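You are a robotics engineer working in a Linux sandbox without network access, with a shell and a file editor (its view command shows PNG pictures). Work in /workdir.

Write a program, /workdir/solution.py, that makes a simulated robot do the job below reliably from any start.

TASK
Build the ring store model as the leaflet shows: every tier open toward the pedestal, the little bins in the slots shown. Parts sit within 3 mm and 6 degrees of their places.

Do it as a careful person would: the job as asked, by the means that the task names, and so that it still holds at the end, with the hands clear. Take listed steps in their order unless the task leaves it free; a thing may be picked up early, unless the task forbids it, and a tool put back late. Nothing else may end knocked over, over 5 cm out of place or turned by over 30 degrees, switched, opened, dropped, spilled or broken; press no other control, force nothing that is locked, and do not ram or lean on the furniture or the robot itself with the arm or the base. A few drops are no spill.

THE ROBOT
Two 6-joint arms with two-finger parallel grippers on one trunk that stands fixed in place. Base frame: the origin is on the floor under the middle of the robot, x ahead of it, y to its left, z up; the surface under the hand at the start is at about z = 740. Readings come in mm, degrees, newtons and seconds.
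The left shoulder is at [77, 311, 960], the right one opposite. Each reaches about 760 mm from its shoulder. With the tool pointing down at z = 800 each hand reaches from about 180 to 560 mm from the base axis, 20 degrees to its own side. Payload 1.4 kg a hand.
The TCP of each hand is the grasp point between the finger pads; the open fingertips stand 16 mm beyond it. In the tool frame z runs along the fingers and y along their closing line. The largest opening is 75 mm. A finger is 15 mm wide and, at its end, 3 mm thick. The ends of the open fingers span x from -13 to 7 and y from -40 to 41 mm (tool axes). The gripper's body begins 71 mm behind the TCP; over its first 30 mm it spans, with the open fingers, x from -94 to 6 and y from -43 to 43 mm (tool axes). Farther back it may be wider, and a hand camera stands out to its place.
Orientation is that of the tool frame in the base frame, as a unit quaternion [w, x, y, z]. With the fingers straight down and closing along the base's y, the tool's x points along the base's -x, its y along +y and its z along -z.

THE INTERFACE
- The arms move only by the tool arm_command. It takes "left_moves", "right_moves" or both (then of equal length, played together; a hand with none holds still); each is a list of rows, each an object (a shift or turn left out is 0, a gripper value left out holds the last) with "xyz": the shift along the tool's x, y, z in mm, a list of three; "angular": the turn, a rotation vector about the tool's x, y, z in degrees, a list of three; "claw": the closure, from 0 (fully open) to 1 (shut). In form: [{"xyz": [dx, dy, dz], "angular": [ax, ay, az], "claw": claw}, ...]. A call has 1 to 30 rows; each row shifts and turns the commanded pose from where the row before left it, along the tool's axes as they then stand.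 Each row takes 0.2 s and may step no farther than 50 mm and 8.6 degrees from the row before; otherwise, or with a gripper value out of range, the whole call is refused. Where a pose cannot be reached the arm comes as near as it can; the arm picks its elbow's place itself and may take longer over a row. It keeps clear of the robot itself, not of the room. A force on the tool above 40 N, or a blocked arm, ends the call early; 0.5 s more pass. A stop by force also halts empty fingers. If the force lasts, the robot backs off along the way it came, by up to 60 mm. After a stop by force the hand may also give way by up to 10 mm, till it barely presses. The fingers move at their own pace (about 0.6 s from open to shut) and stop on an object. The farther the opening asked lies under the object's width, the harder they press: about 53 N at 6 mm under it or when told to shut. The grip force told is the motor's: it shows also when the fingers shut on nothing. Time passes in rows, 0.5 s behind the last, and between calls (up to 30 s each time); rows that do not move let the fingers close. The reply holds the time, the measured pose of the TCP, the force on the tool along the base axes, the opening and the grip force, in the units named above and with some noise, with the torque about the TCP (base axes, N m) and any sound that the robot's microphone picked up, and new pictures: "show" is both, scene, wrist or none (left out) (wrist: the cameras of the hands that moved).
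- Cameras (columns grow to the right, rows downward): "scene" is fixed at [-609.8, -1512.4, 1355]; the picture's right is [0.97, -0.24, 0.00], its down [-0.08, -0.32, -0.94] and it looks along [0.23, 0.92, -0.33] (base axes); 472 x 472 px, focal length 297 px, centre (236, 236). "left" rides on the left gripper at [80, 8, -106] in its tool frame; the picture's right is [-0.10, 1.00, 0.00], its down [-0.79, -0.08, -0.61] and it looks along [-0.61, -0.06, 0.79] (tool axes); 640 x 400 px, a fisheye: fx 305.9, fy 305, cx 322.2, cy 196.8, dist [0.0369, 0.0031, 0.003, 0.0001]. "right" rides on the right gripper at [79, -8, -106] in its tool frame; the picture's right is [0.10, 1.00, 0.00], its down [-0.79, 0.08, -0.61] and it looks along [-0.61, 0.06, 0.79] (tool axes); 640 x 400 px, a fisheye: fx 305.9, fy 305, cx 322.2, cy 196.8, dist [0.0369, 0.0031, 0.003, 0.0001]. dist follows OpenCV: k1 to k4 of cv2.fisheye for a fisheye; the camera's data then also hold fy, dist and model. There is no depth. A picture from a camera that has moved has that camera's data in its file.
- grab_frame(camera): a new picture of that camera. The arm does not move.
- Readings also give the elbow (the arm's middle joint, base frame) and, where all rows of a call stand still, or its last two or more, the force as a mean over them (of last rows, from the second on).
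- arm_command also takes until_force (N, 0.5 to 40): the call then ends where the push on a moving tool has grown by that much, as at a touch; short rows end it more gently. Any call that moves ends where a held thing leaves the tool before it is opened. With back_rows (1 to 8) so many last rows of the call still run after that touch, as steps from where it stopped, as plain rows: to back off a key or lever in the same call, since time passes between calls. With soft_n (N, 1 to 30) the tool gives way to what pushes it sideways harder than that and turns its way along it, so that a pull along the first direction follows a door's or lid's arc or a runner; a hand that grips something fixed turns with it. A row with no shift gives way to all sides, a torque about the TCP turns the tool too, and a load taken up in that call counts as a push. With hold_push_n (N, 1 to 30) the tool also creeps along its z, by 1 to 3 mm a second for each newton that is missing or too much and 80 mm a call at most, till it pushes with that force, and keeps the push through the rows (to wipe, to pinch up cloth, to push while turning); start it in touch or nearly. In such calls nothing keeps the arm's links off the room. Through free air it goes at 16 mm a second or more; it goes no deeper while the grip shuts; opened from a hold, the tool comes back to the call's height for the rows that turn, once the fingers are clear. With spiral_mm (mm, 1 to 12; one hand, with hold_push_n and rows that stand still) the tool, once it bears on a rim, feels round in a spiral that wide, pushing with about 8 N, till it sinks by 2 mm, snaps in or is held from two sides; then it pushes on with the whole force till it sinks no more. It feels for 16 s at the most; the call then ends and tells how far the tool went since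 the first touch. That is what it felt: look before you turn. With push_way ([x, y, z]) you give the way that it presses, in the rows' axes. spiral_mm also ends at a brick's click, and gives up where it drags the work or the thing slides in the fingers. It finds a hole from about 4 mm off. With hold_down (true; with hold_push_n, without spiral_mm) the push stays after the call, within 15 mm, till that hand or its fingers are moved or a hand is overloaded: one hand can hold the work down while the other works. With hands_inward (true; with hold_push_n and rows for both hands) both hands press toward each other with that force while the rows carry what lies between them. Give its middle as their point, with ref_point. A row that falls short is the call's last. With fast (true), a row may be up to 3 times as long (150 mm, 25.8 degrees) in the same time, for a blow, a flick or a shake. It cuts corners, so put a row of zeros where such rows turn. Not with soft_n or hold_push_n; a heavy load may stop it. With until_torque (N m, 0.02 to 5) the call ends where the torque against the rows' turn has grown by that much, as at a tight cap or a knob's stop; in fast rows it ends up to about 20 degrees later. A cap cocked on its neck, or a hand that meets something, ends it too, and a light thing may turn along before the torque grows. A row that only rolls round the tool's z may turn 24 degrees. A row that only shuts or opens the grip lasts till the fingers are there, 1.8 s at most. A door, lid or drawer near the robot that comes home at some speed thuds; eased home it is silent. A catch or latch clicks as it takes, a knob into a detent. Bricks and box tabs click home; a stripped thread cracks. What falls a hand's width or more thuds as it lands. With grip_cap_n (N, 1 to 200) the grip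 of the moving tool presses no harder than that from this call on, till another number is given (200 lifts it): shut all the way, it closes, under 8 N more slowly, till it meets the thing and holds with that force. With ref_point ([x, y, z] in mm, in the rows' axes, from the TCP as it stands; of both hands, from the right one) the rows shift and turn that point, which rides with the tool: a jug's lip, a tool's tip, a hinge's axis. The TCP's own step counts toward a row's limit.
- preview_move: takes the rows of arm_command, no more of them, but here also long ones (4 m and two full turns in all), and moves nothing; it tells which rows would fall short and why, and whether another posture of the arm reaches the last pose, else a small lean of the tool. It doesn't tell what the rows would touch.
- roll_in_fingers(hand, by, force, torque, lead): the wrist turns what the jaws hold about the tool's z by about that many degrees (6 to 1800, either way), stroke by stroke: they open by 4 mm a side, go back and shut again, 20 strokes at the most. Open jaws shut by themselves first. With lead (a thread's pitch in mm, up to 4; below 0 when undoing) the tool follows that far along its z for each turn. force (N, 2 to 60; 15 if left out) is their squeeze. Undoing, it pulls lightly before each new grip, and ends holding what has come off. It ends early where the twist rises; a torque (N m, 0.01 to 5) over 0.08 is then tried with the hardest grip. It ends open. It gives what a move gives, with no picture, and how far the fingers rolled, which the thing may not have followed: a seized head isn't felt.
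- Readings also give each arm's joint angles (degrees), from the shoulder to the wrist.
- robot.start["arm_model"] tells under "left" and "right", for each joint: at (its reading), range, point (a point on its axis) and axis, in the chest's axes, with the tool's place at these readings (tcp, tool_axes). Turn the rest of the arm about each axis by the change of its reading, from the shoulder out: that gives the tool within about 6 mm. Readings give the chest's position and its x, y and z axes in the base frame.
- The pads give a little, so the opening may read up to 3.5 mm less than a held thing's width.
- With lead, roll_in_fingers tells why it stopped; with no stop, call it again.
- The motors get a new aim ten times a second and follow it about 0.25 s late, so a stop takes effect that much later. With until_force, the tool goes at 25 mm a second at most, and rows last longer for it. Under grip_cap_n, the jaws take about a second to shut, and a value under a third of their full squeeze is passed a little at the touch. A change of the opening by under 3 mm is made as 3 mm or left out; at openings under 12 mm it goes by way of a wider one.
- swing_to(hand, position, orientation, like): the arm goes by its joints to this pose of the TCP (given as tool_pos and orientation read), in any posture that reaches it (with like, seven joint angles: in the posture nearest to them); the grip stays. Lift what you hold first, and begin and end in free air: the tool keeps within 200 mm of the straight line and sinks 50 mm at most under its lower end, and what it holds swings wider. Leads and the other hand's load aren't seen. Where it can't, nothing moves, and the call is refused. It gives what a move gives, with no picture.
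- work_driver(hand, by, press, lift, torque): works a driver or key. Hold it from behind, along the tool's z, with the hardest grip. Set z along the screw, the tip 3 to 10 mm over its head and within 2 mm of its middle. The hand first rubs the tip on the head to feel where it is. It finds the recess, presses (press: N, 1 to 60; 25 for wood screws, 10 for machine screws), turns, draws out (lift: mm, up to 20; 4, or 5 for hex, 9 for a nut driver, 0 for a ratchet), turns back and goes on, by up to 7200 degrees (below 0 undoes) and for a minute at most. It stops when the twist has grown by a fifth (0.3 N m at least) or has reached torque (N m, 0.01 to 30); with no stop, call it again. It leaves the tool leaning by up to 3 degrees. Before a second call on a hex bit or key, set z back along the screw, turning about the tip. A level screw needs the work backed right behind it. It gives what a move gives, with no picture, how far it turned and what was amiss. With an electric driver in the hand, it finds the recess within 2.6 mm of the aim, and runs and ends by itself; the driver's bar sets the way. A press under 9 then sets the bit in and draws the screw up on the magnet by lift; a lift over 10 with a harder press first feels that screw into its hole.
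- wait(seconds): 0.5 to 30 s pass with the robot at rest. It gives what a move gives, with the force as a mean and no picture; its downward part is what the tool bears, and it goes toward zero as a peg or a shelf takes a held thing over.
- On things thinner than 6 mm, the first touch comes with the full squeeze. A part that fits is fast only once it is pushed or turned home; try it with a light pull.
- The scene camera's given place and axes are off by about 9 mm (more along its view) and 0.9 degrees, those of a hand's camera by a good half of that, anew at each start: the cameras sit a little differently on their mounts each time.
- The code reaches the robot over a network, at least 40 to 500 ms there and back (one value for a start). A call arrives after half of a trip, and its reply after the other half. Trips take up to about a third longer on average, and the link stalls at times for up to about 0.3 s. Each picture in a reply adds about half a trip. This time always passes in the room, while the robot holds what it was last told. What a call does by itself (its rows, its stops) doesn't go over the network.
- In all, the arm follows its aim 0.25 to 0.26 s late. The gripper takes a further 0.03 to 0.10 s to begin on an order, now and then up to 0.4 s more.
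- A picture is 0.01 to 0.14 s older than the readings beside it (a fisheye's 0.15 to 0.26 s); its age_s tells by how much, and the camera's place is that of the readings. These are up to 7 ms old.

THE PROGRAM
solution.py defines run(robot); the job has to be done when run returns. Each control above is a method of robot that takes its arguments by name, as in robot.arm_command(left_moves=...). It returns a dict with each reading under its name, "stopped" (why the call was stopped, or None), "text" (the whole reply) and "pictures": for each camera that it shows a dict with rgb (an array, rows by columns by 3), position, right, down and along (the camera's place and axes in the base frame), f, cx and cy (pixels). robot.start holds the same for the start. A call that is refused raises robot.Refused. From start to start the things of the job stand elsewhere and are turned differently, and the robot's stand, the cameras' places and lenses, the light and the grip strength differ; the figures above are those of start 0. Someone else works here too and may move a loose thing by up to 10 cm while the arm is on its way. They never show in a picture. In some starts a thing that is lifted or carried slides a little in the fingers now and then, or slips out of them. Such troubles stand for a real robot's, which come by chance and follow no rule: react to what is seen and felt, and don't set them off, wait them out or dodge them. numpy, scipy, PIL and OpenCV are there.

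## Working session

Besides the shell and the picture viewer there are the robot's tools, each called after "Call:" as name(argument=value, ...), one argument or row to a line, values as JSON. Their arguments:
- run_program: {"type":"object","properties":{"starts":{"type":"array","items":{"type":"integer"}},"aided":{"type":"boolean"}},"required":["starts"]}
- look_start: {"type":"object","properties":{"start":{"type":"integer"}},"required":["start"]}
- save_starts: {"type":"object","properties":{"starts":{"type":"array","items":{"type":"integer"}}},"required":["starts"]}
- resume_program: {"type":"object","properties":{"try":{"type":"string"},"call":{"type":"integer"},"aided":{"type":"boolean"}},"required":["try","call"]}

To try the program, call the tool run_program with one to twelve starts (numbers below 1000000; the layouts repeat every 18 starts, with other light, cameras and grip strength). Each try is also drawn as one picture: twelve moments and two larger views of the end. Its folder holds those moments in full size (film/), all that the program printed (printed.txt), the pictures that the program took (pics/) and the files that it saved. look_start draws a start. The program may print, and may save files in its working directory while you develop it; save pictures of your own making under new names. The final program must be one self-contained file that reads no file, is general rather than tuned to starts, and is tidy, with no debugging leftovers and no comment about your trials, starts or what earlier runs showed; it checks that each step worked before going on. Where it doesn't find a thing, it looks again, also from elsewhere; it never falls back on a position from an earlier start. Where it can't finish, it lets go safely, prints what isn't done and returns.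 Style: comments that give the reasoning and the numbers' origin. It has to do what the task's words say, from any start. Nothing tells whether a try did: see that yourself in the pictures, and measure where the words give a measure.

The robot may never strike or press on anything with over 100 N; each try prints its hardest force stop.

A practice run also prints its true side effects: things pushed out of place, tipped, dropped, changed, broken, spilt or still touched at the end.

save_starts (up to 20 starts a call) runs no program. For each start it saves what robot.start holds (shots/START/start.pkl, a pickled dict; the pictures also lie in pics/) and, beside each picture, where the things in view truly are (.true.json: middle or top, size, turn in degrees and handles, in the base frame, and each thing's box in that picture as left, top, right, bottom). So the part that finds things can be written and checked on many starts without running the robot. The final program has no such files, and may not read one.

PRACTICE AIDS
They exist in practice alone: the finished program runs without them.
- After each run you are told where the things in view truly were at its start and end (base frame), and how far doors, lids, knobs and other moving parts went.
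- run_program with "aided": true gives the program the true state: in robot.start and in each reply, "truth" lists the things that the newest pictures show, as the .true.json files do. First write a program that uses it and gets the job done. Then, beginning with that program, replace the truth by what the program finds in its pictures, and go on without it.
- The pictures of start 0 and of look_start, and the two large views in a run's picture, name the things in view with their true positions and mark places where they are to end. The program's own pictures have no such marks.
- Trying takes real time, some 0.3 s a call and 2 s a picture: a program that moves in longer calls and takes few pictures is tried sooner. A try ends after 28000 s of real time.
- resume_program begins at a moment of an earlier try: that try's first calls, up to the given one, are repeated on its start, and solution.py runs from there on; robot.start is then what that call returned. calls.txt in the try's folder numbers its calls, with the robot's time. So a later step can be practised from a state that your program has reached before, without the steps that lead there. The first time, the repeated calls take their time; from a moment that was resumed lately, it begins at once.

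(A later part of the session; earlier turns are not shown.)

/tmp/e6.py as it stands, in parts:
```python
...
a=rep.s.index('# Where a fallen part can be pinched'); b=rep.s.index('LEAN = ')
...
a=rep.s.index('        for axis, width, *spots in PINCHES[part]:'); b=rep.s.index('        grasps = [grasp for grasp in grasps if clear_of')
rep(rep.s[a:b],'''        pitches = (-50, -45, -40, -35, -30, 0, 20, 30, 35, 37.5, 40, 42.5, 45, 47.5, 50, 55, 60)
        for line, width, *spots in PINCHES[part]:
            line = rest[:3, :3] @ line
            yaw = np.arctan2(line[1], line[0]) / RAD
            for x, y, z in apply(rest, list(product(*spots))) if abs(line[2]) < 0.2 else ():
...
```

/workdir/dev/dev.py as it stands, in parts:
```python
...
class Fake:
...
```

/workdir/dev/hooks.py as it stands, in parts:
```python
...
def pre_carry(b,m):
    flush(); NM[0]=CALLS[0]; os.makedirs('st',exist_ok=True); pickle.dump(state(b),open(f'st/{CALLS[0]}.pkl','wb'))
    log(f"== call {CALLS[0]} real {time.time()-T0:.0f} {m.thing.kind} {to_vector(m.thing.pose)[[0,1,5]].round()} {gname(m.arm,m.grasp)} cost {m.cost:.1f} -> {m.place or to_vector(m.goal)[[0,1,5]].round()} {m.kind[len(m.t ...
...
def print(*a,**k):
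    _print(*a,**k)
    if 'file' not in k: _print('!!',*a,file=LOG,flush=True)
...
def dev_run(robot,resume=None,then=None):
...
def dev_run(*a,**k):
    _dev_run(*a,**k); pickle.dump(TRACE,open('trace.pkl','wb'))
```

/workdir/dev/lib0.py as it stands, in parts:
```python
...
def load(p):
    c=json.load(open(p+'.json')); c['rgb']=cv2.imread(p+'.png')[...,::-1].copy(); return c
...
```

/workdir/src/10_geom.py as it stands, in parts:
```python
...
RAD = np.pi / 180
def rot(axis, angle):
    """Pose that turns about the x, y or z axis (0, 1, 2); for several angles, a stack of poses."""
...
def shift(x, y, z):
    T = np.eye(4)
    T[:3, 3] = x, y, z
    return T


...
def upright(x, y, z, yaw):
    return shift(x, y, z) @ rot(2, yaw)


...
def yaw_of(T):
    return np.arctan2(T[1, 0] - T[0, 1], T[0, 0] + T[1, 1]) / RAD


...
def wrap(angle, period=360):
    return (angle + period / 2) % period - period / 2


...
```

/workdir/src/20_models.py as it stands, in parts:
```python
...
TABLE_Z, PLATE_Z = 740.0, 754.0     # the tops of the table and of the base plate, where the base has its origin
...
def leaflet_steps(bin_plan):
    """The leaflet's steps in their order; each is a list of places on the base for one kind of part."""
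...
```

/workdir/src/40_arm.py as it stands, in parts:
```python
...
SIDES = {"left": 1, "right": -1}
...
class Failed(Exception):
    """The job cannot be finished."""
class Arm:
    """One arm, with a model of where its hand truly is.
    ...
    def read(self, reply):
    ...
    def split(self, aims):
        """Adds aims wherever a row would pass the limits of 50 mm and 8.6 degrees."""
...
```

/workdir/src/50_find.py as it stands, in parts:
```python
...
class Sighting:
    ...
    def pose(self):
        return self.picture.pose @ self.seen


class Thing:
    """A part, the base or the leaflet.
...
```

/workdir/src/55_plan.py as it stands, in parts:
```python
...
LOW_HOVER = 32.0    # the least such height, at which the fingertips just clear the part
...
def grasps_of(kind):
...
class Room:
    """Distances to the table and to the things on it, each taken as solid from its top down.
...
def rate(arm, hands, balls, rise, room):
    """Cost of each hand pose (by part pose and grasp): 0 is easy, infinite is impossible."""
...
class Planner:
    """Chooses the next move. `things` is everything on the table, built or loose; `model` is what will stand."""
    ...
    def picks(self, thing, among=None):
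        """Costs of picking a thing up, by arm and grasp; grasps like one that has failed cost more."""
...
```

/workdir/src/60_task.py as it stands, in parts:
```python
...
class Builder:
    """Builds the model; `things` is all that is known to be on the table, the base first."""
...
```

View /workdir/pics/b.png

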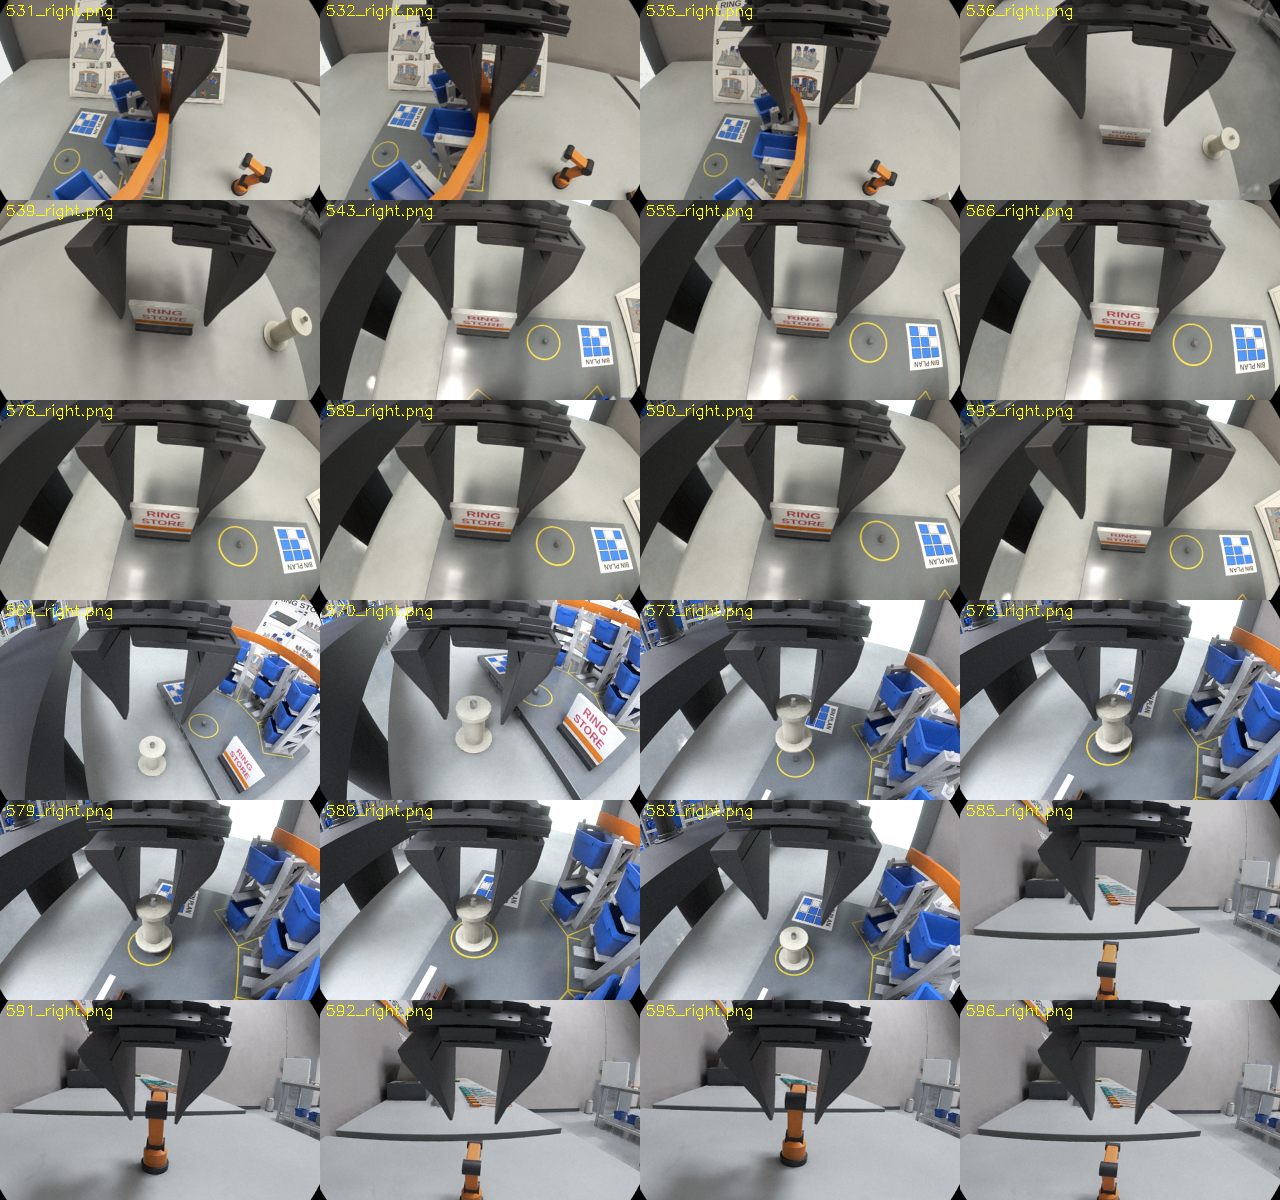

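Call:
run_program(
  starts=[134,135,136,137,138,139],
)

```text
start 134: the program ran to its end; ended at 1785 s after 576 calls; force stops 0; side effects: none; picture: runs/071_start134/film.png
truly, at the start (base frame, mm): model base middle [433.0, 30.0, 751.0], turned -89.0 degrees; rack tier middle [247.0, 243.0, 762.0], turned -87.0 degrees; rack tier middle [238.0, 57.0, 762.0], turned -95.0 degrees; rack tier middle [252.0, 473.0, 762.0], turned 95.0 degrees; model bin middle [444.0, -166.0, 755.0], turned -2.0 degrees; model bin middle [253.0, -192.0, 755.0], turned 1.0 degrees; rack tier middle [349.0, 226.0, 762.0], turned -161.0 degrees; rack tier middle [376.0, 337.0, 762.0], turned 36.0 degrees; rack tier middle [335.0, 435.0, 762.0], turned -105.0 degrees; model bin middle [289.0, -392.0, 755.0], turned 45.0 degrees; model bin middle [363.0, -236.0, 755.0], turned 107.0 degrees; rack tier middle [263.0, 347.0, 762.0], turned 83.0 degrees; rack tier middle [674.0, 263.0, 762.0], turned 71.0 degrees; rack tier middle [432.0, 480.0, 762.0], turned -38.0 degrees; model bin middle [232.0, -40.0, 755.0], turned -107.0 degrees; model bin middle [279.0, -483.0, 755.0], turned -166.0 degrees
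truly, at the end (base frame, mm): model base middle [433.0, 30.0, 751.0], turned -89.0 degrees; rack tier middle [477.0, -50.0, 815.0], turned -125.0 degrees; rack tier middle [501.0, 31.0, 854.0], turned -89.0 degrees; rack tier middle [501.0, 31.0, 815.0], turned -89.0 degrees; model bin middle [474.0, -48.0, 772.0], turned -125.0 degrees; model bin middle [473.0, 108.0, 772.0], turned 126.0 degrees; rack tier middle [477.0, -50.0, 776.0], turned -125.0 degrees; rack tier middle [475.0, 111.0, 815.0], turned -54.0 degrees; rack tier middle [502.0, 30.0, 776.0], turned -89.0 degrees; model bin middle [498.0, 32.0, 850.0], turned 92.0 degrees; model bin middle [473.0, -48.0, 811.0], turned 55.0 degrees; rack tier middle [475.0, 111.0, 854.0], turned -54.0 degrees; rack tier middle [477.0, -50.0, 854.0], turned -125.0 degrees; rack tier middle [475.0, 111.0, 776.0], turned -54.0 degrees; model bin middle [472.0, 110.0, 850.0], turned -54.0 degrees; model bin middle [498.0, 31.0, 811.0], turned -89.0 degrees
Setback: the left arm fell short: stopped in row 4 (left hand): the held thing left the tool; the commanded pose is now the measured one.
Setback: the tier has slipped out of the fingers.
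Setback: the right arm fell short: stopped in row 7 (right hand): the held thing left the tool; the commanded pose is now the measured one.
Setback: the figure has slipped out of the fingers.
Setback: the right arm fell short: stopped in row 7 (right hand): the held thing left the tool; the commanded pose is now the measured one.
Setback: the figure has slipped out of the fingers.
The ring store is built.

start 135: the program ran to its end; ended at 1633 s after 538 calls; force stops 0; side effects: none; picture: runs/071_start135/film.png
truly, at the start (base frame, mm): model base middle [512.0, -7.0, 751.0], turned 92.0 degrees; rack tier middle [275.0, 193.0, 762.0], turned 10.0 degrees; rack tier middle [285.0, 289.0, 762.0], turned -96.0 degrees; rack tier middle [384.0, 432.0, 762.0], turned -86.0 degrees; model bin middle [555.0, -211.0, 755.0], turned -44.0 degrees; model bin middle [384.0, -199.0, 755.0], turned 152.0 degrees; rack tier middle [317.0, 71.0, 762.0], turned 30.0 degrees; rack tier middle [387.0, 340.0, 762.0], turned 128.0 degrees; rack tier middle [276.0, 375.0, 762.0], turned -170.0 degrees; model bin middle [469.0, -502.0, 755.0], turned 78.0 degrees; model bin middle [337.0, -367.0, 755.0], turned -165.0 degrees; rack tier middle [448.0, 201.0, 762.0], turned -76.0 degrees; rack tier middle [482.0, 321.0, 762.0], turned -90.0 degrees; rack tier middle [475.0, 434.0, 762.0], turned 101.0 degrees; model bin middle [343.0, -90.0, 755.0], turned 26.0 degrees; model bin middle [661.0, -448.0, 755.0], turned 17.0 degrees
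truly, at the end (base frame, mm): model base middle [512.0, -7.0, 751.0], turned 92.0 degrees; rack tier middle [465.0, 72.0, 776.0], turned 57.0 degrees; rack tier middle [443.0, -10.0, 854.0], turned 93.0 degrees; rack tier middle [472.0, -89.0, 776.0], turned 128.0 degrees; model bin middle [447.0, -9.0, 811.0], turned -88.0 degrees; model bin middle [446.0, -11.0, 850.0], turned 92.0 degrees; rack tier middle [443.0, -10.0, 776.0], turned 92.0 degrees; rack tier middle [465.0, 72.0, 815.0], turned 57.0 degrees; rack tier middle [443.0, -10.0, 815.0], turned 93.0 degrees; model bin middle [475.0, -86.0, 850.0], turned 128.0 degrees; model bin middle [468.0, 70.0, 811.0], turned -122.0 degrees; rack tier middle [472.0, -89.0, 854.0], turned 128.0 degrees; rack tier middle [472.0, -89.0, 815.0], turned 128.0 degrees; rack tier middle [465.0, 72.0, 854.0], turned 58.0 degrees; model bin middle [468.0, 69.0, 772.0], turned 58.0 degrees; model bin middle [468.0, 70.0, 850.0], turned 60.0 degrees
The ring store is built.

start 136: the program ran to its end; ended at 1433 s after 479 calls; force stops 0; side effects: none; picture: runs/071_start136/film.png
truly, at the start (base frame, mm): model base middle [495.0, 10.0, 751.0], turned 175.0 degrees; rack tier middle [531.0, 324.0, 762.0], turned -15.0 degrees; rack tier middle [329.0, 381.0, 762.0], turned -157.0 degrees; rack tier middle [449.0, 425.0, 762.0], turned 12.0 degrees; model bin middle [398.0, -280.0, 755.0], turned 57.0 degrees; model bin middle [401.0, -476.0, 755.0], turned -78.0 degrees; rack tier middle [631.0, 220.0, 762.0], turned 144.0 degrees; rack tier middle [322.0, 531.0, 762.0], turned -79.0 degrees; rack tier middle [432.0, 535.0, 762.0], turned 179.0 degrees; model bin middle [322.0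, -155.0, 755.0], turned 85.0 degrees; model bin middle [399.0, -383.0, 755.0], turned -133.0 degrees; rack tier middle [489.0, 207.0, 762.0], turned 160.0 degrees; rack tier middle [394.0, 272.0, 762.0], turned 158.0 degrees; rack tier middle [536.0, 409.0, 762.0], turned -91.0 degrees; model bin middle [607.0, -373.0, 755.0], turned -170.0 degrees; model bin middle [432.0, -179.0, 755.0], turned 57.0 degrees
truly, at the end (base frame, mm): model base middle [495.0, 10.0, 751.0], turned 175.0 degrees; rack tier middle [410.0, -26.0, 815.0], turned 140.0 degrees; rack tier middle [489.0, -59.0, 776.0], turned 175.0 degrees; rack tier middle [571.0, -41.0, 815.0], turned -150.0 degrees; model bin middle [413.0, -23.0, 772.0], turned 140.0 degrees; model bin middle [490.0, -55.0, 811.0], turned -6.0 degrees; rack tier middle [571.0, -41.0, 854.0], turned -150.0 degrees; rack tier middle [410.0, -26.0, 776.0], turned 140.0 degrees; rack tier middle [489.0, -59.0, 854.0], turned 175.0 degrees; model bin middle [413.0, -23.0, 811.0], turned 140.0 degrees; model bin middle [413.0, -23.0, 850.0], turned -40.0 degrees; rack tier middle [410.0, -26.0, 854.0], turned 140.0 degrees; rack tier middle [489.0, -59.0, 815.0], turned 175.0 degrees; rack tier middle [571.0, -40.0, 776.0], turned -150.0 degrees; model bin middle [570.0, -38.0, 850.0], turned -150.0 degrees; model bin middle [570.0, -38.0, 772.0], turned 30.0 degrees
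The ring store is built.

start 137: the program ran to its end; ended at 2200 s after 684 calls; force stops 0; side effects: none; picture: runs/071_start137/film.png
truly, at the start (base frame, mm): model base middle [485.0, -112.0, 751.0], turned 80.0 degrees; rack tier middle [406.0, 95.0, 762.0], turned -96.0 degrees; rack tier middle [374.0, 177.0, 762.0], turned -103.0 degrees; rack tier middle [398.0, 262.0, 762.0], turned -102.0 degrees; model bin middle [411.0, -318.0, 755.0], turned -88.0 degrees; model bin middle [474.0, -588.0, 755.0], turned 23.0 degrees; rack tier middle [487.0, 117.0, 762.0], turned -89.0 degrees; rack tier middle [549.0, 261.0, 762.0], turned 97.0 degrees; rack tier middle [610.0, 362.0, 762.0], turned 76.0 degrees; model bin middle [693.0, -270.0, 755.0], turned -37.0 degrees; model bin middle [493.0, -442.0, 755.0], turned 12.0 degrees; rack tier middle [648.0, 98.0, 762.0], turned -78.0 degrees; rack tier middle [565.0, 183.0, 762.0], turned 3.0 degrees; rack tier middle [450.0, 383.0, 762.0], turned 141.0 degrees; model bin middle [665.0, -118.0, 755.0], turned 150.0 degrees; model bin middle [691.0, -402.0, 755.0], turned 108.0 degrees
truly, at the end (base frame, mm): model base middle [485.0, -112.0, 751.0], turned 80.0 degrees; rack tier middle [429.0, -185.0, 776.0], turned 115.0 degrees; rack tier middle [428.0, -184.0, 815.0], turned 115.0 degrees; rack tier middle [455.0, -25.0, 854.0], turned 45.0 degrees; model bin middle [458.0, -29.0, 772.0], turned -135.0 degrees; model bin middle [432.0, -183.0, 850.0], turned 115.0 degrees; rack tier middle [428.0, -184.0, 854.0], turned 116.0 degrees; rack tier middle [455.0, -25.0, 815.0], turned 46.0 degrees; rack tier middle [417.0, -100.0, 815.0], turned 81.0 degrees; model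 bin middle [458.0, -27.0, 850.0], turned -134.0 degrees; rack tier middle [417.0, -100.0, 854.0], turned 81.0 degrees; rack tier middle [417.0, -101.0, 776.0], turned 81.0 degrees; rack tier middle [455.0, -25.0, 776.0], turned 46.0 degrees; model bin middle [433.0, -182.0, 772.0], turned 115.0 degrees; model bin middle [421.0, -101.0, 850.0], turned 80.0 degrees; model bin middle [422.0, -102.0, 811.0], turned 79.0 degrees
Setback: a bin is not where it was.
Setback: the left arm fell short: stopped in row 5 (left hand): the held thing left the tool; the commanded pose is now the measured one.
Setback: the tier has slipped out of the fingers.
Setback: the right arm fell short: stopped in row 4 (right hand): the held thing left the tool; the commanded pose is now the measured one.
Setback: the pedestal has slipped out of the fingers.
The ring store is built.

start 138: the program ran to its end; ended at 1387 s after 469 calls; force stops 0; side effects: none; picture: runs/071_start138/film.png
truly, at the start (base frame, mm): model base middle [471.0, -53.0, 751.0], turned -89.0 degrees; rack tier middle [277.0, 136.0, 762.0], turned -35.0 degrees; rack tier middle [280.0, 261.0, 762.0], turned -128.0 degrees; rack tier middle [277.0, 382.0, 762.0], turned -26.0 degrees; model bin middle [318.0, -350.0, 755.0], turned -1.0 degrees; model bin middle [531.0, -517.0, 755.0], turned 39.0 degrees; rack tier middle [392.0, 142.0, 762.0], turned -100.0 degrees; rack tier middle [392.0, 244.0, 762.0], turned -132.0 degrees; rack tier middle [427.0, 334.0, 762.0], turned -81.0 degrees; model bin middle [277.0, -255.0, 755.0], turned 74.0 degrees; model bin middle [421.0, -251.0, 755.0], turned 50.0 degrees; rack tier middle [479.0, 165.0, 762.0], turned -95.0 degrees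; rack tier middle [370.0, 457.0, 762.0], turned 12.0 degrees; rack tier middle [735.0, 240.0, 762.0], turned -105.0 degrees; model bin middle [281.0, -15.0, 755.0], turned -93.0 degrees; model bin middle [446.0, -447.0, 755.0], turned -115.0 degrees
truly, at the end (base frame, mm): model base middle [471.0, -53.0, 751.0], turned -89.0 degrees; rack tier middle [515.0, -133.0, 776.0], turned -124.0 degrees; rack tier middle [514.0, -133.0, 854.0], turned -124.0 degrees; model bin middle [512.0, -131.0, 811.0], turned 56.0 degrees; model bin middle [537.0, -52.0, 811.0], turned 91.0 degrees; rack tier middle [539.0, -52.0, 776.0], turned -89.0 degrees; rack tier middle [514.0, -133.0, 815.0], turned -124.0 degrees; model bin middle [512.0, -132.0, 772.0], turned 56.0 degrees; rack tier middle [513.0, 29.0, 776.0], turned -54.0 degrees; rack tier middle [513.0, 29.0, 815.0], turned -54.0 degrees; rack tier middle [539.0, -52.0, 854.0], turned -89.0 degrees; model bin middle [535.0, -51.0, 850.0], turned -89.0 degrees; model bin middle [512.0, -131.0, 850.0], turned -123.0 degrees; model bin middle [510.0, 27.0, 772.0], turned -55.0 degrees; curved tie beam middle [540.0, -52.0, 880.0], turned -89.0 degrees; model sign middle [396.0, -146.0, 778.0], turned -89.0 degrees
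The ring store is built.

start 139: the program ran to its end; ended at 3310 s after 649 calls; force stops 0; side effects: none; picture: runs/071_start139/film.png
truly, at the start (base frame, mm): model base middle [395.0, -60.0, 751.0], turned -90.0 degrees; rack tier middle [222.0, -53.0, 762.0], turned 2.0 degrees; rack tier middle [365.0, 288.0, 762.0], turned 173.0 degrees; rack tier middle [362.0, 379.0, 762.0], turned 26.0 degrees; model bin middle [219.0, -121.0, 755.0], turned 104.0 degrees; model bin middle [327.0, -398.0, 755.0], turned -100.0 degrees; rack tier middle [319.0, 140.0, 762.0], turned -72.0 degrees; rack tier middle [216.0, 149.0, 762.0], turned -173.0 degrees; rack tier middle [250.0, 360.0, 762.0], turned -135.0 degrees; model bin middle [358.0, -253.0, 755.0], turned -24.0 degrees; model bin middle [268.0, -582.0, 755.0], turned 100.0 degrees; rack tier middle [224.0, 43.0, 762.0], turned -63.0 degrees; rack tier middle [428.0, 172.0, 762.0], turned -15.0 degrees; rack tier middle [606.0, 210.0, 762.0], turned -172.0 degrees; model bin middle [249.0, -376.0, 755.0], turned -4.0 degrees; model bin middle [456.0, -436.0, 755.0], turned 75.0 degrees
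truly, at the end (base frame, mm): model base middle [395.0, -60.0, 751.0], turned -90.0 degrees; rack tier middle [208.0, -93.0, 762.0], turned -4.0 degrees; rack tier middle [464.0, -60.0, 776.0], turned -90.0 degrees; rack tier middle [463.0, -60.0, 815.0], turned -90.0 degrees; model bin middle [271.0, -264.0, 755.0], turned 18.0 degrees; model bin middle [327.0, -398.0, 755.0], turned -100.0 degrees; rack tier middle [438.0, 21.0, 776.0], turned -55.0 degrees; rack tier middle [438.0, -141.0, 854.0], turned -125.0 degrees; rack tier middle [438.0, -141.0, 815.0], turned -125.0 degrees; model bin middle [460.0, -59.0, 811.0], turned -90.0 degrees; model bin middle [435.0, 19.0, 772.0], turned 125.0 degrees; rack tier middle [438.0, -141.0, 776.0], turned -125.0 degrees; rack tier middle [438.0, 21.0, 815.0], turned -55.0 degrees; rack tier middle [438.0, 21.0, 854.0], turned -55.0 degrees; model bin middle [249.0, -376.0, 755.0], turned -4.0 degrees; model bin middle [435.0, -140.0, 811.0], turned 54.0 degrees
Setback: a tier is not where it was.
Stopped: there is no tier that a hand can take and set in.
Not done: tier 3 of the middle tower, bin 3 of the left tower, bin 3 of the middle tower, bin 3 of the right tower, beam, sign, pedestal, figure.
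```

```bash
cd /workdir; cat dev/nudge.py; ls dev/*.pkl; python - <<'E'
import glob,cv2,numpy as np,os,json
fs=sorted(glob.glob('/workdir/runs/071_start139/pics/*t.png'),key=lambda f:int(os.path.basename(f).split('_')[0]))
print(len(fs)); 
sel=[]
for f in fs:
    j=json.load(open(f[:-3]+'json')); p=np.array(j['position']); a=np.array(j['along']); hit=p+a*(740-p[2])/a[2]
    d=np.array([208,-93,760])-p
    if d@a/np.linalg.norm(d)>.93 and np.linalg.norm(d)<300: sel.append(f)
print([os.path.basename(f) for f in sel])
sel=sel[:3]+sel[-3:]
ims=[]
for f in sel:
    im=cv2.resize(cv2.imread(f),(426,266)); cv2.putText(im,os.path.basename(f),(5,20),0,.7,(0,255,255),2); ims.append(im)
while len(ims)<6: ims.append(ims[0]*0)
cv2.imwrite('/workdir/pics/a.png',np.vstack([np.hstack(ims[i:i+3]) for i in (0,3)]))
E
```

```text
exec(open('/workdir/dev/dev.py').read())
import re
G=shift(490,70,900)@hand_down(-55,10); q0=joint_angles(1,G); way=np.array([1,1,1,-1,1,1.]); print(q0)
J=np.array([(tool_pose(1,q0+.01*e)[:3,3]-G[:3,3])/.01 for e in np.eye(6)]).T; R=rot(2,q0[0])[:3,:3]; J=R@J; print(J)
A=[open(f'runs/022_start{s}/log.txt').read().split('\n') for s in (3,11)]
for la,lb in zip(*A):
    if '[' not in la or 'wait' in la: continue
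    print(la.split('[')[0],*[(J@(np.array(re.findall(r'\[(.*?)\]',l)[-1].split(),float)*way)).round(1) for l in (la,lb)])
dev/keep.pkl
dev/lay0.pkl
dev/lay10.pkl
dev/lay11.pkl
dev/lay12.pkl
dev/lay13.pkl
dev/lay17.pkl
dev/lay2.pkl
dev/lay4.pkl
dev/lay9.pkl
dev/log6.pkl
dev/log7.pkl
dev/log8.pkl
dev/pnp6.pkl
dev/st.pkl
dev/x3.pkl
349
['051_right.png', '056_right.png', '077_left.png', '084_left.png', '085_left.png', '091_right.png']
```

View /workdir/pics/a.png

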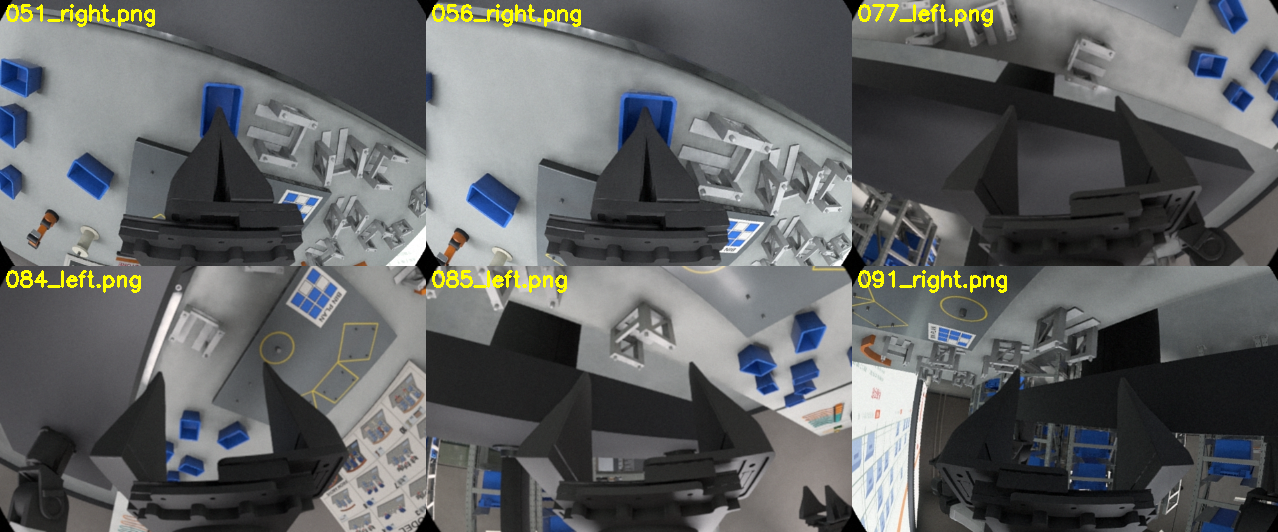

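```bash
cd /workdir; cat > dev/nogrip.py <<'E'
exec(open('/workdir/dev/dev.py').read())
st=pickle.load(open('/workdir/shots/0/start.pkl','rb')); arms=[Arm(Fake(st),h) for h in SIDES]
def lone(kind,x,y,yaw): 
    gs=grasps_of(kind); hands=np.array([g.pick for g in gs]); balls=np.array([g.balls for g in gs])
    P=np.array([upright(x,y,TABLE_Z,a) for a in yaw])
    return np.stack([rate(a,P[:,None]@hands,balls,LOW_HOVER,ROOM) for a in arms],1)
ROOM=Room([])
if __name__=='__main__':
  for kind in sys.argv[1:]:
    yaws=np.arange(0,180 if kind in('bin','sign') else 360,15)+(0)
    print(kind,'share of turns with no grasp (tenths); columns y = 0,-40,...')
    for x in (170,180,190,200,210,220,230,240,260):
        print(x,' '.join('%2d'%np.ceil(10*np.isinf(lone(kind,x,y,yaws).min((1,2))).mean()) for y in range(0,-720,-40)))
E
python dev/nogrip.py tier bin sign figure pedestal; python - <<'E'
import glob,json,numpy as np
rows=[]
for s in range(18):
    th={}
    for f in glob.glob(f'/workdir/shots/{s}/pics/*.true.json'):
        for t in json.load(open(f))['things']: th[(t['name'],tuple(t['centre']))]=t
    xs=sorted((t['centre'][0],t['centre'][1],t['name'].split()[1]) for t in th.values())
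    print(s,[(round(a),round(b),c) for a,b,c in xs[:4]])
E
```

```text
tier share of turns with no grasp (tenths); columns y = 0,-40,...
170  6  7  7  6  6  6  8  8  8  8  8  8  7  0  0  0  0  0
180  4  4  4  4  4  5  5  5  6  6  6  6  5  0  0  0  0  0
190  0  0  0  0  0  2  2  2  2  4  4  3  2  0  0  0  0  0
200  0  0  0  0  0  0  0  0  0  0  0  0  0  0  0  0  0  0
210  0  0  0  0  0  0  0  0  0  0  0  0  0  0  0  0  0  0
220  0  0  0  0  0  0  0  0  0  0  0  0  0  0  0  0  0  0
230  0  0  0  0  0  0  0  0  0  0  0  0  0  0  0  0  0  0
240  0  0  0  0  0  0  0  0  0  0  0  0  0  0  0  0  0  0
260  0  0  0  0  0  0  0  0  0  0  0  0  0  0  0  0  0  0
bin share of turns with no grasp (tenths); columns y = 0,-40,...
170 10 10 10 10 10 10 10 10 10 10 10 10 10  2  0  0  0  0
180  9  9  9  9  9  9 10 10 10 10  9  9  9  0  0  0  0  0
190  5  5  5  5  5  5  6  7  7  6  5  5  5  0  0  0  0  0
200  2  1  1  1  1  1  2  2  2  2  2  2  1  0  0  0  0  0
210  0  0  0  0  0  0  0  0  0  0  0  0  0  0  0  0  0  0
220  0  0  0  0  0  0  0  0  0  0  0  0  0  0  0  0  0  0
230  0  0  0  0  0  0  0  0  0  0  0  0  0  0  0  0  0  0
240  0  0  0  0  0  0  0  0  0  0  0  0  0  0  0  0  0  0
260  0  0  0  0  0  0  0  0  0  0  0  0  0  0  0  0  0  0
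sign share of turns with no grasp (tenths); columns y = 0,-40,...
170 10 10 10 10 10 10 10 10 10 10 10 10 10  3  0  0  0  0
180  7  6  6  6  6  7  9 10 10 10  9  9  9  0  0  0  0  0
190  4  2  2  2  2  2  5  5  5  5  4  4  2  0  0  0  0  0
200  0  0  0  0  0  0  0  0  0  0  0  0  0  0  0  0  0  0
210  0  0  0  0  0  0  0  0  0  0  0  0  0  0  0  0  0  0
220  0  0  0  0  0  0  0  0  0  0  0  0  0  0  0  0  0  0
230  0  0  0  0  0  0  0  0  0  0  0  0  0  0  0  0  0  0
240  0  0  0  0  0  0  0  0  0  0  0  0  0  0  0  0  0  0
260  0  0  0  0  0  0  0  0  0  0  0  0  0  0  0  0  0  0
figure share of turns with no grasp (tenths); columns y = 0,-40,...
170  8  8  8  9  9 10 10 10 10 10 10 10 10  3  0  0  0  0
180  5  5  6  5  6  7  8  9  9  9  8  8  7  2  0  0  0  0
190  2  2  2  2  3  3  5  5  5  6  5  4  3  1  0  0  0  0
200  0  0  0  0  1  1  1  1  1  1  1  1  1  0  0  0  0  0
210  0  0  0  0  0  0  0  0  0  0  0  0  0  0  0  0  0  0
220  0  0  0  0  0  0  0  0  0  0  0  0  0  0  0  0  0  0
230  0  0  0  0  0  0  0  0  0  0  0  0  0  0  0  0  0  0
240  0  0  0  0  0  0  0  0  0  0  0  0  0  0  0  0  0  0
260  0  0  0  0  0  0  0  0  0  0  0  0  0  0  0  0  0  0
pedestal share of turns with no grasp (tenths); columns y = 0,-40,...
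170 10 10 10 10 10 10 10 10 10 10 10 10 10  0  0  0  0  0
180  0  0  0  0  0  0 10 10 10 10  0  0  0  0  0  0  0  0
190  0  0  0  0  0  0  0  0  0  0  0  0  0  0  0  0  0  0
200  0  0  0  0  0  0  0  0  0  0  0  0  0  0  0  0  0  0
210  0  0  0  0  0  0  0  0  0  0  0  0  0  0  0  0  0  0
220  0  0  0  0  0  0  0  0  0  0  0  0  0  0  0  0  0  0
230  0  0  0  0  0  0  0  0  0  0  0  0  0  0  0  0  0  0
240  0  0  0  0  0  0  0  0  0  0  0  0  0  0  0  0  0  0
260  0  0  0  0  0  0  0  0  0  0  0  0  0  0  0  0  0  0
0 [(290, 257, 'tier'), (294, 128, 'tier'), (295, 474, 'tier'), (296, -402, 'bin')]
1 [(322, 47, 'bin'), (328, 293, 'tier'), (337, 191, 'tier'), (342, -428, 'bin')]
2 [(228, -253, 'tier'), (233, -382, 'bin'), (275, -628, 'bin'), (280, 345, 'tier')]
3 [(274, 192, 'tier'), (275, -49, 'bin'), (277, 62, 'tier'), (289, 434, 'tier')]
4 [(190, -680, 'bin'), (228, 55, 'tier'), (231, -78, 'tier'), (242, 159, 'tier')]
5 [(226, -79, 'tier'), (230, 217, 'tier'), (234, -166, 'bin'), (237, 39, 'tier')]
6 [(277, 126, 'tier'), (278, -175, 'bin'), (288, -72, 'tier'), (290, 251, 'tier')]
7 [(221, -218, 'bin'), (224, 210, 'tier'), (225, 357, 'tier'), (229, 52, 'tier')]
8 [(232, -40, 'bin'), (238, 57, 'tier'), (247, 243, 'tier'), (252, 473, 'tier')]
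9 [(275, 193, 'tier'), (276, 375, 'tier'), (285, 289, 'tier'), (317, 71, 'tier')]
10 [(322, -155, 'bin'), (322, 531, 'tier'), (329, 381, 'tier'), (394, 272, 'tier')]
11 [(374, 177, 'tier'), (398, 262, 'tier'), (406, 95, 'tier'), (411, -318, 'bin')]
12 [(277, -255, 'bin'), (277, 136, 'tier'), (277, 382, 'tier'), (280, 261, 'tier')]
13 [(216, 149, 'tier'), (219, -121, 'bin'), (222, -53, 'tier'), (224, 43, 'tier')]
14 [(225, 451, 'tier'), (230, 236, 'tier'), (233, -213, 'bin'), (235, 50, 'tier')]
15 [(268, 343, 'tier'), (269, -104, 'bin'), (277, 11, 'bin'), (295, 260, 'tier')]
16 [(219, 115, 'tier'), (221, 257, 'tier'), (228, -569, 'bin'), (247, -171, 'tier')]
17 [(280, 473, 'tier'), (288, 213, 'tier'), (292, 361, 'tier'), (310, -307, 'bin')]
```

```bash
cd /workdir; cat > /tmp/t139.py <<'E'
exec(open('/workdir/dev/nogrip.py').read().split("if __name__")[0])
L=pickle.load(open('/workdir/dev/lay13.pkl','rb')); print(type(L),len(L))
def gname(g):
    H=g.pick; return f"w{g.width}y{wrap(yaw_of(H@rot(1,180))):.0f}p{np.arcsin(-H[2,0])/RAD:.0f}"
T=upright(208,-93,TABLE_Z,-4)@shift(0,5.5,0)
gs=grasps_of('tier')
c=lone('tier',T[0,3],T[1,3],[-4])[0]
print('empty room',[(a,gname(gs[g]),c[a,g].round(1)) for a,g in zip(*np.nonzero(np.isfinite(c)))])
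things=[Thing(k,P) for k,P in L]
base=[t for t in things if t.kind=='base'][0]
print([(t.kind,t.pose[:2,3].round()) for t in things if t.kind!='tier' and t.kind!='bin'])
plan=np.array([[1,0,1],[0,1,1],[1,1,1]],bool); steps=leaflet_steps(plan); model=[Thing(p.kind,base.pose@p.pose) for s in steps for p in s]
t=Thing('tier',T); keep=[x for x in things if x.kind not in('tier','bin')]
for name,among in (('base',keep),('towers',keep+[m for m in model if m.kind=='tier'])):
    P=Planner(arms,among+[t],model); c=P.picks(t)
    print(name,[(a,gname(gs[g]),c[a,g].round(1)) for a,g in zip(*np.nonzero(np.isfinite(c)))])
E
python /tmp/t139.py
```

```text
<class 'list'> 22
empty room [(np.int64(0), 'w44y0p-30', np.float64(1.7)), (np.int64(0), 'w44y0p-20', np.float64(1.3)), (np.int64(0), 'w44y0p-10', np.float64(1.1)), (np.int64(0), 'w44y0p-20', np.float64(0.2)), (np.int64(0), 'w44y0p-10', np.float64(0.4)), (np.int64(0), 'w9y-122p50', np.float64(0.0)), (np.int64(0), 'w9y-122p54', np.float64(0.6)), (np.int64(0), 'w9y-122p57', np.float64(1.5)), (np.int64(1), 'w44y0p-30', np.float64(1.4)), (np.int64(1), 'w44y0p-20', np.float64(1.3)), (np.int64(1), 'w44y0p-10', np.float64(1.1)), (np.int64(1), 'w44y0p-30', np.float64(0.0)), (np.int64(1), 'w44y0p-20', np.float64(0.0)), (np.int64(1), 'w44y0p-10', np.float64(0.4)), (np.int64(1), 'w9y122p50', np.float64(0.0)), (np.int64(1), 'w9y122p54', np.float64(0.7)), (np.int64(1), 'w9y122p57', np.float64(1.7))]
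[('base', array([397., -61.])), ('leaflet', array([ 629., -136.])), ('beam', array([536., 282.])), ('figure', array([ 521., -356.])), ('sign', array([ 561., -184.])), ('pedestal', array([ 527., -272.]))]
base [(np.int64(0), 'w44y0p-30', np.float64(3.2)), (np.int64(0), 'w44y0p-20', np.float64(2.5)), (np.int64(0), 'w44y0p-10', np.float64(2.1)), (np.int64(0), 'w44y0p-20', np.float64(1.4)), (np.int64(0), 'w44y0p-10', np.float64(1.4)), (np.int64(0), 'w9y-122p50', np.float64(5.8)), (np.int64(1), 'w44y0p-30', np.float64(3.0)), (np.int64(1), 'w44y0p-20', np.float64(2.5)), (np.int64(1), 'w44y0p-10', np.float64(2.1)), (np.int64(1), 'w44y0p-30', np.float64(1.8)), (np.int64(1), 'w44y0p-20', np.float64(1.2)), (np.int64(1), 'w44y0p-10', np.float64(1.4)), (np.int64(1), 'w9y122p50', np.float64(4.8)), (np.int64(1), 'w9y122p54', np.float64(5.6)), (np.int64(1), 'w9y122p57', np.float64(6.8))]
towers [(np.int64(0), 'w44y0p-30', np.float64(3.2)), (np.int64(0), 'w44y0p-20', np.float64(2.5)), (np.int64(0), 'w44y0p-10', np.float64(2.1)), (np.int64(0), 'w44y0p-20', np.float64(1.4)), (np.int64(0), 'w44y0p-10', np.float64(1.4)), (np.int64(0), 'w9y-122p50', np.float64(5.8)), (np.int64(1), 'w44y0p-30', np.float64(3.0)), (np.int64(1), 'w44y0p-20', np.float64(2.5)), (np.int64(1), 'w44y0p-10', np.float64(2.1)), (np.int64(1), 'w44y0p-30', np.float64(1.8)), (np.int64(1), 'w44y0p-20', np.float64(1.2)), (np.int64(1), 'w44y0p-10', np.float64(1.4)), (np.int64(1), 'w9y122p50', np.float64(4.8)), (np.int64(1), 'w9y122p54', np.float64(5.6)), (np.int64(1), 'w9y122p57', np.float64(6.8))]
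```

```bash
cd /workdir; cat > solution.py <<'E'
exec(open('/workdir/dev/hooks.py').read())
_att=Builder.attempt
def attempt(b,m):
    if CALLS[0]>125:
        pre_carry(b,m); raise Failed('enough')
    return _att(b,m)
Builder.attempt=attempt
def run(robot): dev_run(robot)
E
```

```text
(no output)
```

Call:
run_program(
  starts=[139],
  aided=true,
)

```text
start 139: the program ran to its end; ended at 430 s after 138 calls; force stops 0; side effects: none; picture: runs/072_start139/film.png
truly, at the start (base frame, mm): model base middle [395.0, -60.0, 751.0], turned -90.0 degrees; rack tier middle [222.0, -53.0, 762.0], turned 2.0 degrees; rack tier middle [365.0, 288.0, 762.0], turned 173.0 degrees; rack tier middle [362.0, 379.0, 762.0], turned 26.0 degrees; model bin middle [219.0, -121.0, 755.0], turned 104.0 degrees; model bin middle [327.0, -398.0, 755.0], turned -100.0 degrees; rack tier middle [319.0, 140.0, 762.0], turned -72.0 degrees; rack tier middle [216.0, 149.0, 762.0], turned -173.0 degrees; rack tier middle [250.0, 360.0, 762.0], turned -135.0 degrees; model bin middle [358.0, -253.0, 755.0], turned -24.0 degrees; model bin middle [268.0, -582.0, 755.0], turned 100.0 degrees; rack tier middle [224.0, 43.0, 762.0], turned -63.0 degrees; rack tier middle [428.0, 172.0, 762.0], turned -15.0 degrees; rack tier middle [606.0, 210.0, 762.0], turned -172.0 degrees; model bin middle [249.0, -376.0, 755.0], turned -4.0 degrees; model bin middle [456.0, -436.0, 755.0], turned 75.0 degrees
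truly, at the end (base frame, mm): model base middle [395.0, -60.0, 751.0], turned -90.0 degrees; rack tier middle [257.0, 237.0, 762.0], turned 18.0 degrees; rack tier middle [365.0, 288.0, 762.0], turned 173.0 degrees; rack tier middle [362.0, 379.0, 762.0], turned 26.0 degrees; model bin middle [463.0, 254.0, 755.0], turned 168.0 degrees; model bin middle [327.0, -398.0, 755.0], turned -100.0 degrees; rack tier middle [464.0, -60.0, 776.0], turned -90.0 degrees; rack tier middle [216.0, 149.0, 762.0], turned -173.0 degrees; rack tier middle [250.0, 360.0, 762.0], turned -135.0 degrees; model bin middle [358.0, -253.0, 755.0], turned -24.0 degrees; model bin middle [268.0, -582.0, 755.0], turned 100.0 degrees; rack tier middle [438.0, -141.0, 776.0], turned -125.0 degrees; rack tier middle [439.0, 21.0, 776.0], turned -54.0 degrees; rack tier middle [606.0, 210.0, 762.0], turned -172.0 degrees; model bin middle [249.0, -376.0, 755.0], turned -4.0 degrees; model bin middle [435.0, 19.0, 772.0], turned 124.0 degrees
EXC Failed('enough')
calls 138 MB 371 real 201 missing ['tier 2 of the left tower', 'tier 2 of the middle tower', 'tier 2 of the right tower']
```

```bash
cd /workdir; cp /tmp/solution_065.py solution.py; d=$(ls -d runs/*_start139 | tail -1); echo $d; grep -v " rel " $d/log.txt | cut -c1-220 | head -50; ls $d/st $d/m
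```

```text
runs/072_start139
  sight 0.87 moved [ 1.4 -1.5  0.9  0.1]
  sight 0.87 moved [ 0.4 -0.2 -0.6 -0.1]
  sight 0.89 moved [-2.3  0.7  1.8  0.2]
  sight 0.39 moved [ 0.2 -2.  -0.8  0.2]
  sight 0.47 moved [-1.8  1.2  0.5 -0.4]
  sight 0.80 moved [  1.9   0.5 -18.4  -0.2]
survey 73 [('base', 0.59), ('leaflet', 0.67), ('bin', 0.81), ('bin', 0.78), ('bin', 0.78), ('bin', 0.77), ('bin', 0.77), ('bin', 0.77), ('bin', 0.76), ('beam', 0.67), ('figure', 0.53), ('tier', 0.47), ('tier', 0.47), ('t
== call 32 real 73 bin [ 208. -132.  101.] Lw37y-90p-20 cost 3.3 -> [470. 230. 165.] 
  sight 0.88 moved [ 2.5  1.4  2.8 -0. ]
  sight 0.87 moved [-1.3  2.   0.7 -0.1]
  grip 0 34.1 5.4
  grip 57 57.2 0.0
  sight 0.89 moved [ 1.   0.2  2.1 -0.1]
== call 45 real 88 tier [215. -58.  -1.] Lw44y0p-10 cost 2.8 -> [260. 230.  15.] 
  sight 0.52 moved [-1.4  0.8  0.8  0.1]
  sight 0.54 moved [-1.8 -0.4  0.5 -0.2]
  grip 0 43.7 16.1
  grip 60 59.5 0.0
  sight 0.55 moved [-0.7  0.1  0.8  0.1]
== call 57 real 104 tier [435. 157. -18.] Lw58y90p10 cost 0.0 -> tier 1 of the left tower 
  sight 0.59 moved [-3.3 -0.6 -0.5 -0.2]
  sight 0.66 moved [ 0.7 -0.5  0.8  0. ]
  grip 0 56.9 16.3
  grip 74 73.8 0.0
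  sits True [0.5 0.5 0.5] [-0.1  0.1  0.4  0.5] site 0.62
== call 72 real 125 tier [328. 126. -75.] Rw58y90p10 cost 0.1 -> tier 1 of the middle tower 
  sight 0.53 moved [-1.1 -0.4 -0.4  0. ]
  sight 0.55 moved [-2.3  0.8  0.8 -0.1]
  grip 0 57.2 16.2
  grip 74 74.4 0.0
  sits True [0.4 0.4 0.2] [ 0.3 -0.2  0.2 -0. ] site 0.67
== call 87 real 142 tier [227.  34. -66.] Rw58y90p-20 cost 0.5 -> tier 1 of the right tower 
  sight 0.57 moved [-1.9  0.2 -0.4 -0.3]
  sight 0.63 moved [-1.6  0.6  0.9  0.1]
  grip 0 57.5 15.7
  grip 74 74.4 0.1
  sits True [0.5 0.3 0.2] [ 0.3 -0.3  0.1 -0.1] site 0.58
== call 102 real 160 bin [ 285. -510.   21.] Rw16y-90p10 cost 0.2 -> bin 1 of the right tower 
  sight 0.85 moved [ 0.4 -1.2 -0.  -0.1]
  sight 0.75 moved [-0.9 -1.5 -1.4  0.2]
  grip 28 18.2 0.0
  grip 1.0 0.0 41.8
  sits True [1.  0.6 0.2] [0.8 0.4 0.5 0.1] site 0.64
== call 122 real 182 bin [ 430. -460.   72.] Rw16y-90p10 cost 0.3 -> bin 1 of the left tower 
  sight 0.82 moved [-0.7 -2.1  0.4 -0. ]
  sight 0.77 moved [-0.9 -0.5 -0.4  0.5]
  grip 28 18.2 0.1
  grip 1.0 0.0 41.9
  sits True [0.7 0.6 0.7] [ 0.3 -0.1  0.6 -0.7] site 0.64
== call 138 real 201 tier [375. 264. 170.] Lw58y90p20 cost 0.1 -> tier 2 of the left tower 
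runs/072_start139/m:
000.jpg
032.jpg
045.jpg
057.jpg
072.jpg
087.jpg
102.jpg
122.jpg

runs/072_start139/st:
102.pkl
122.pkl
138.pkl
32.pkl
45.pkl
57.pkl
72.pkl
87.pkl
```

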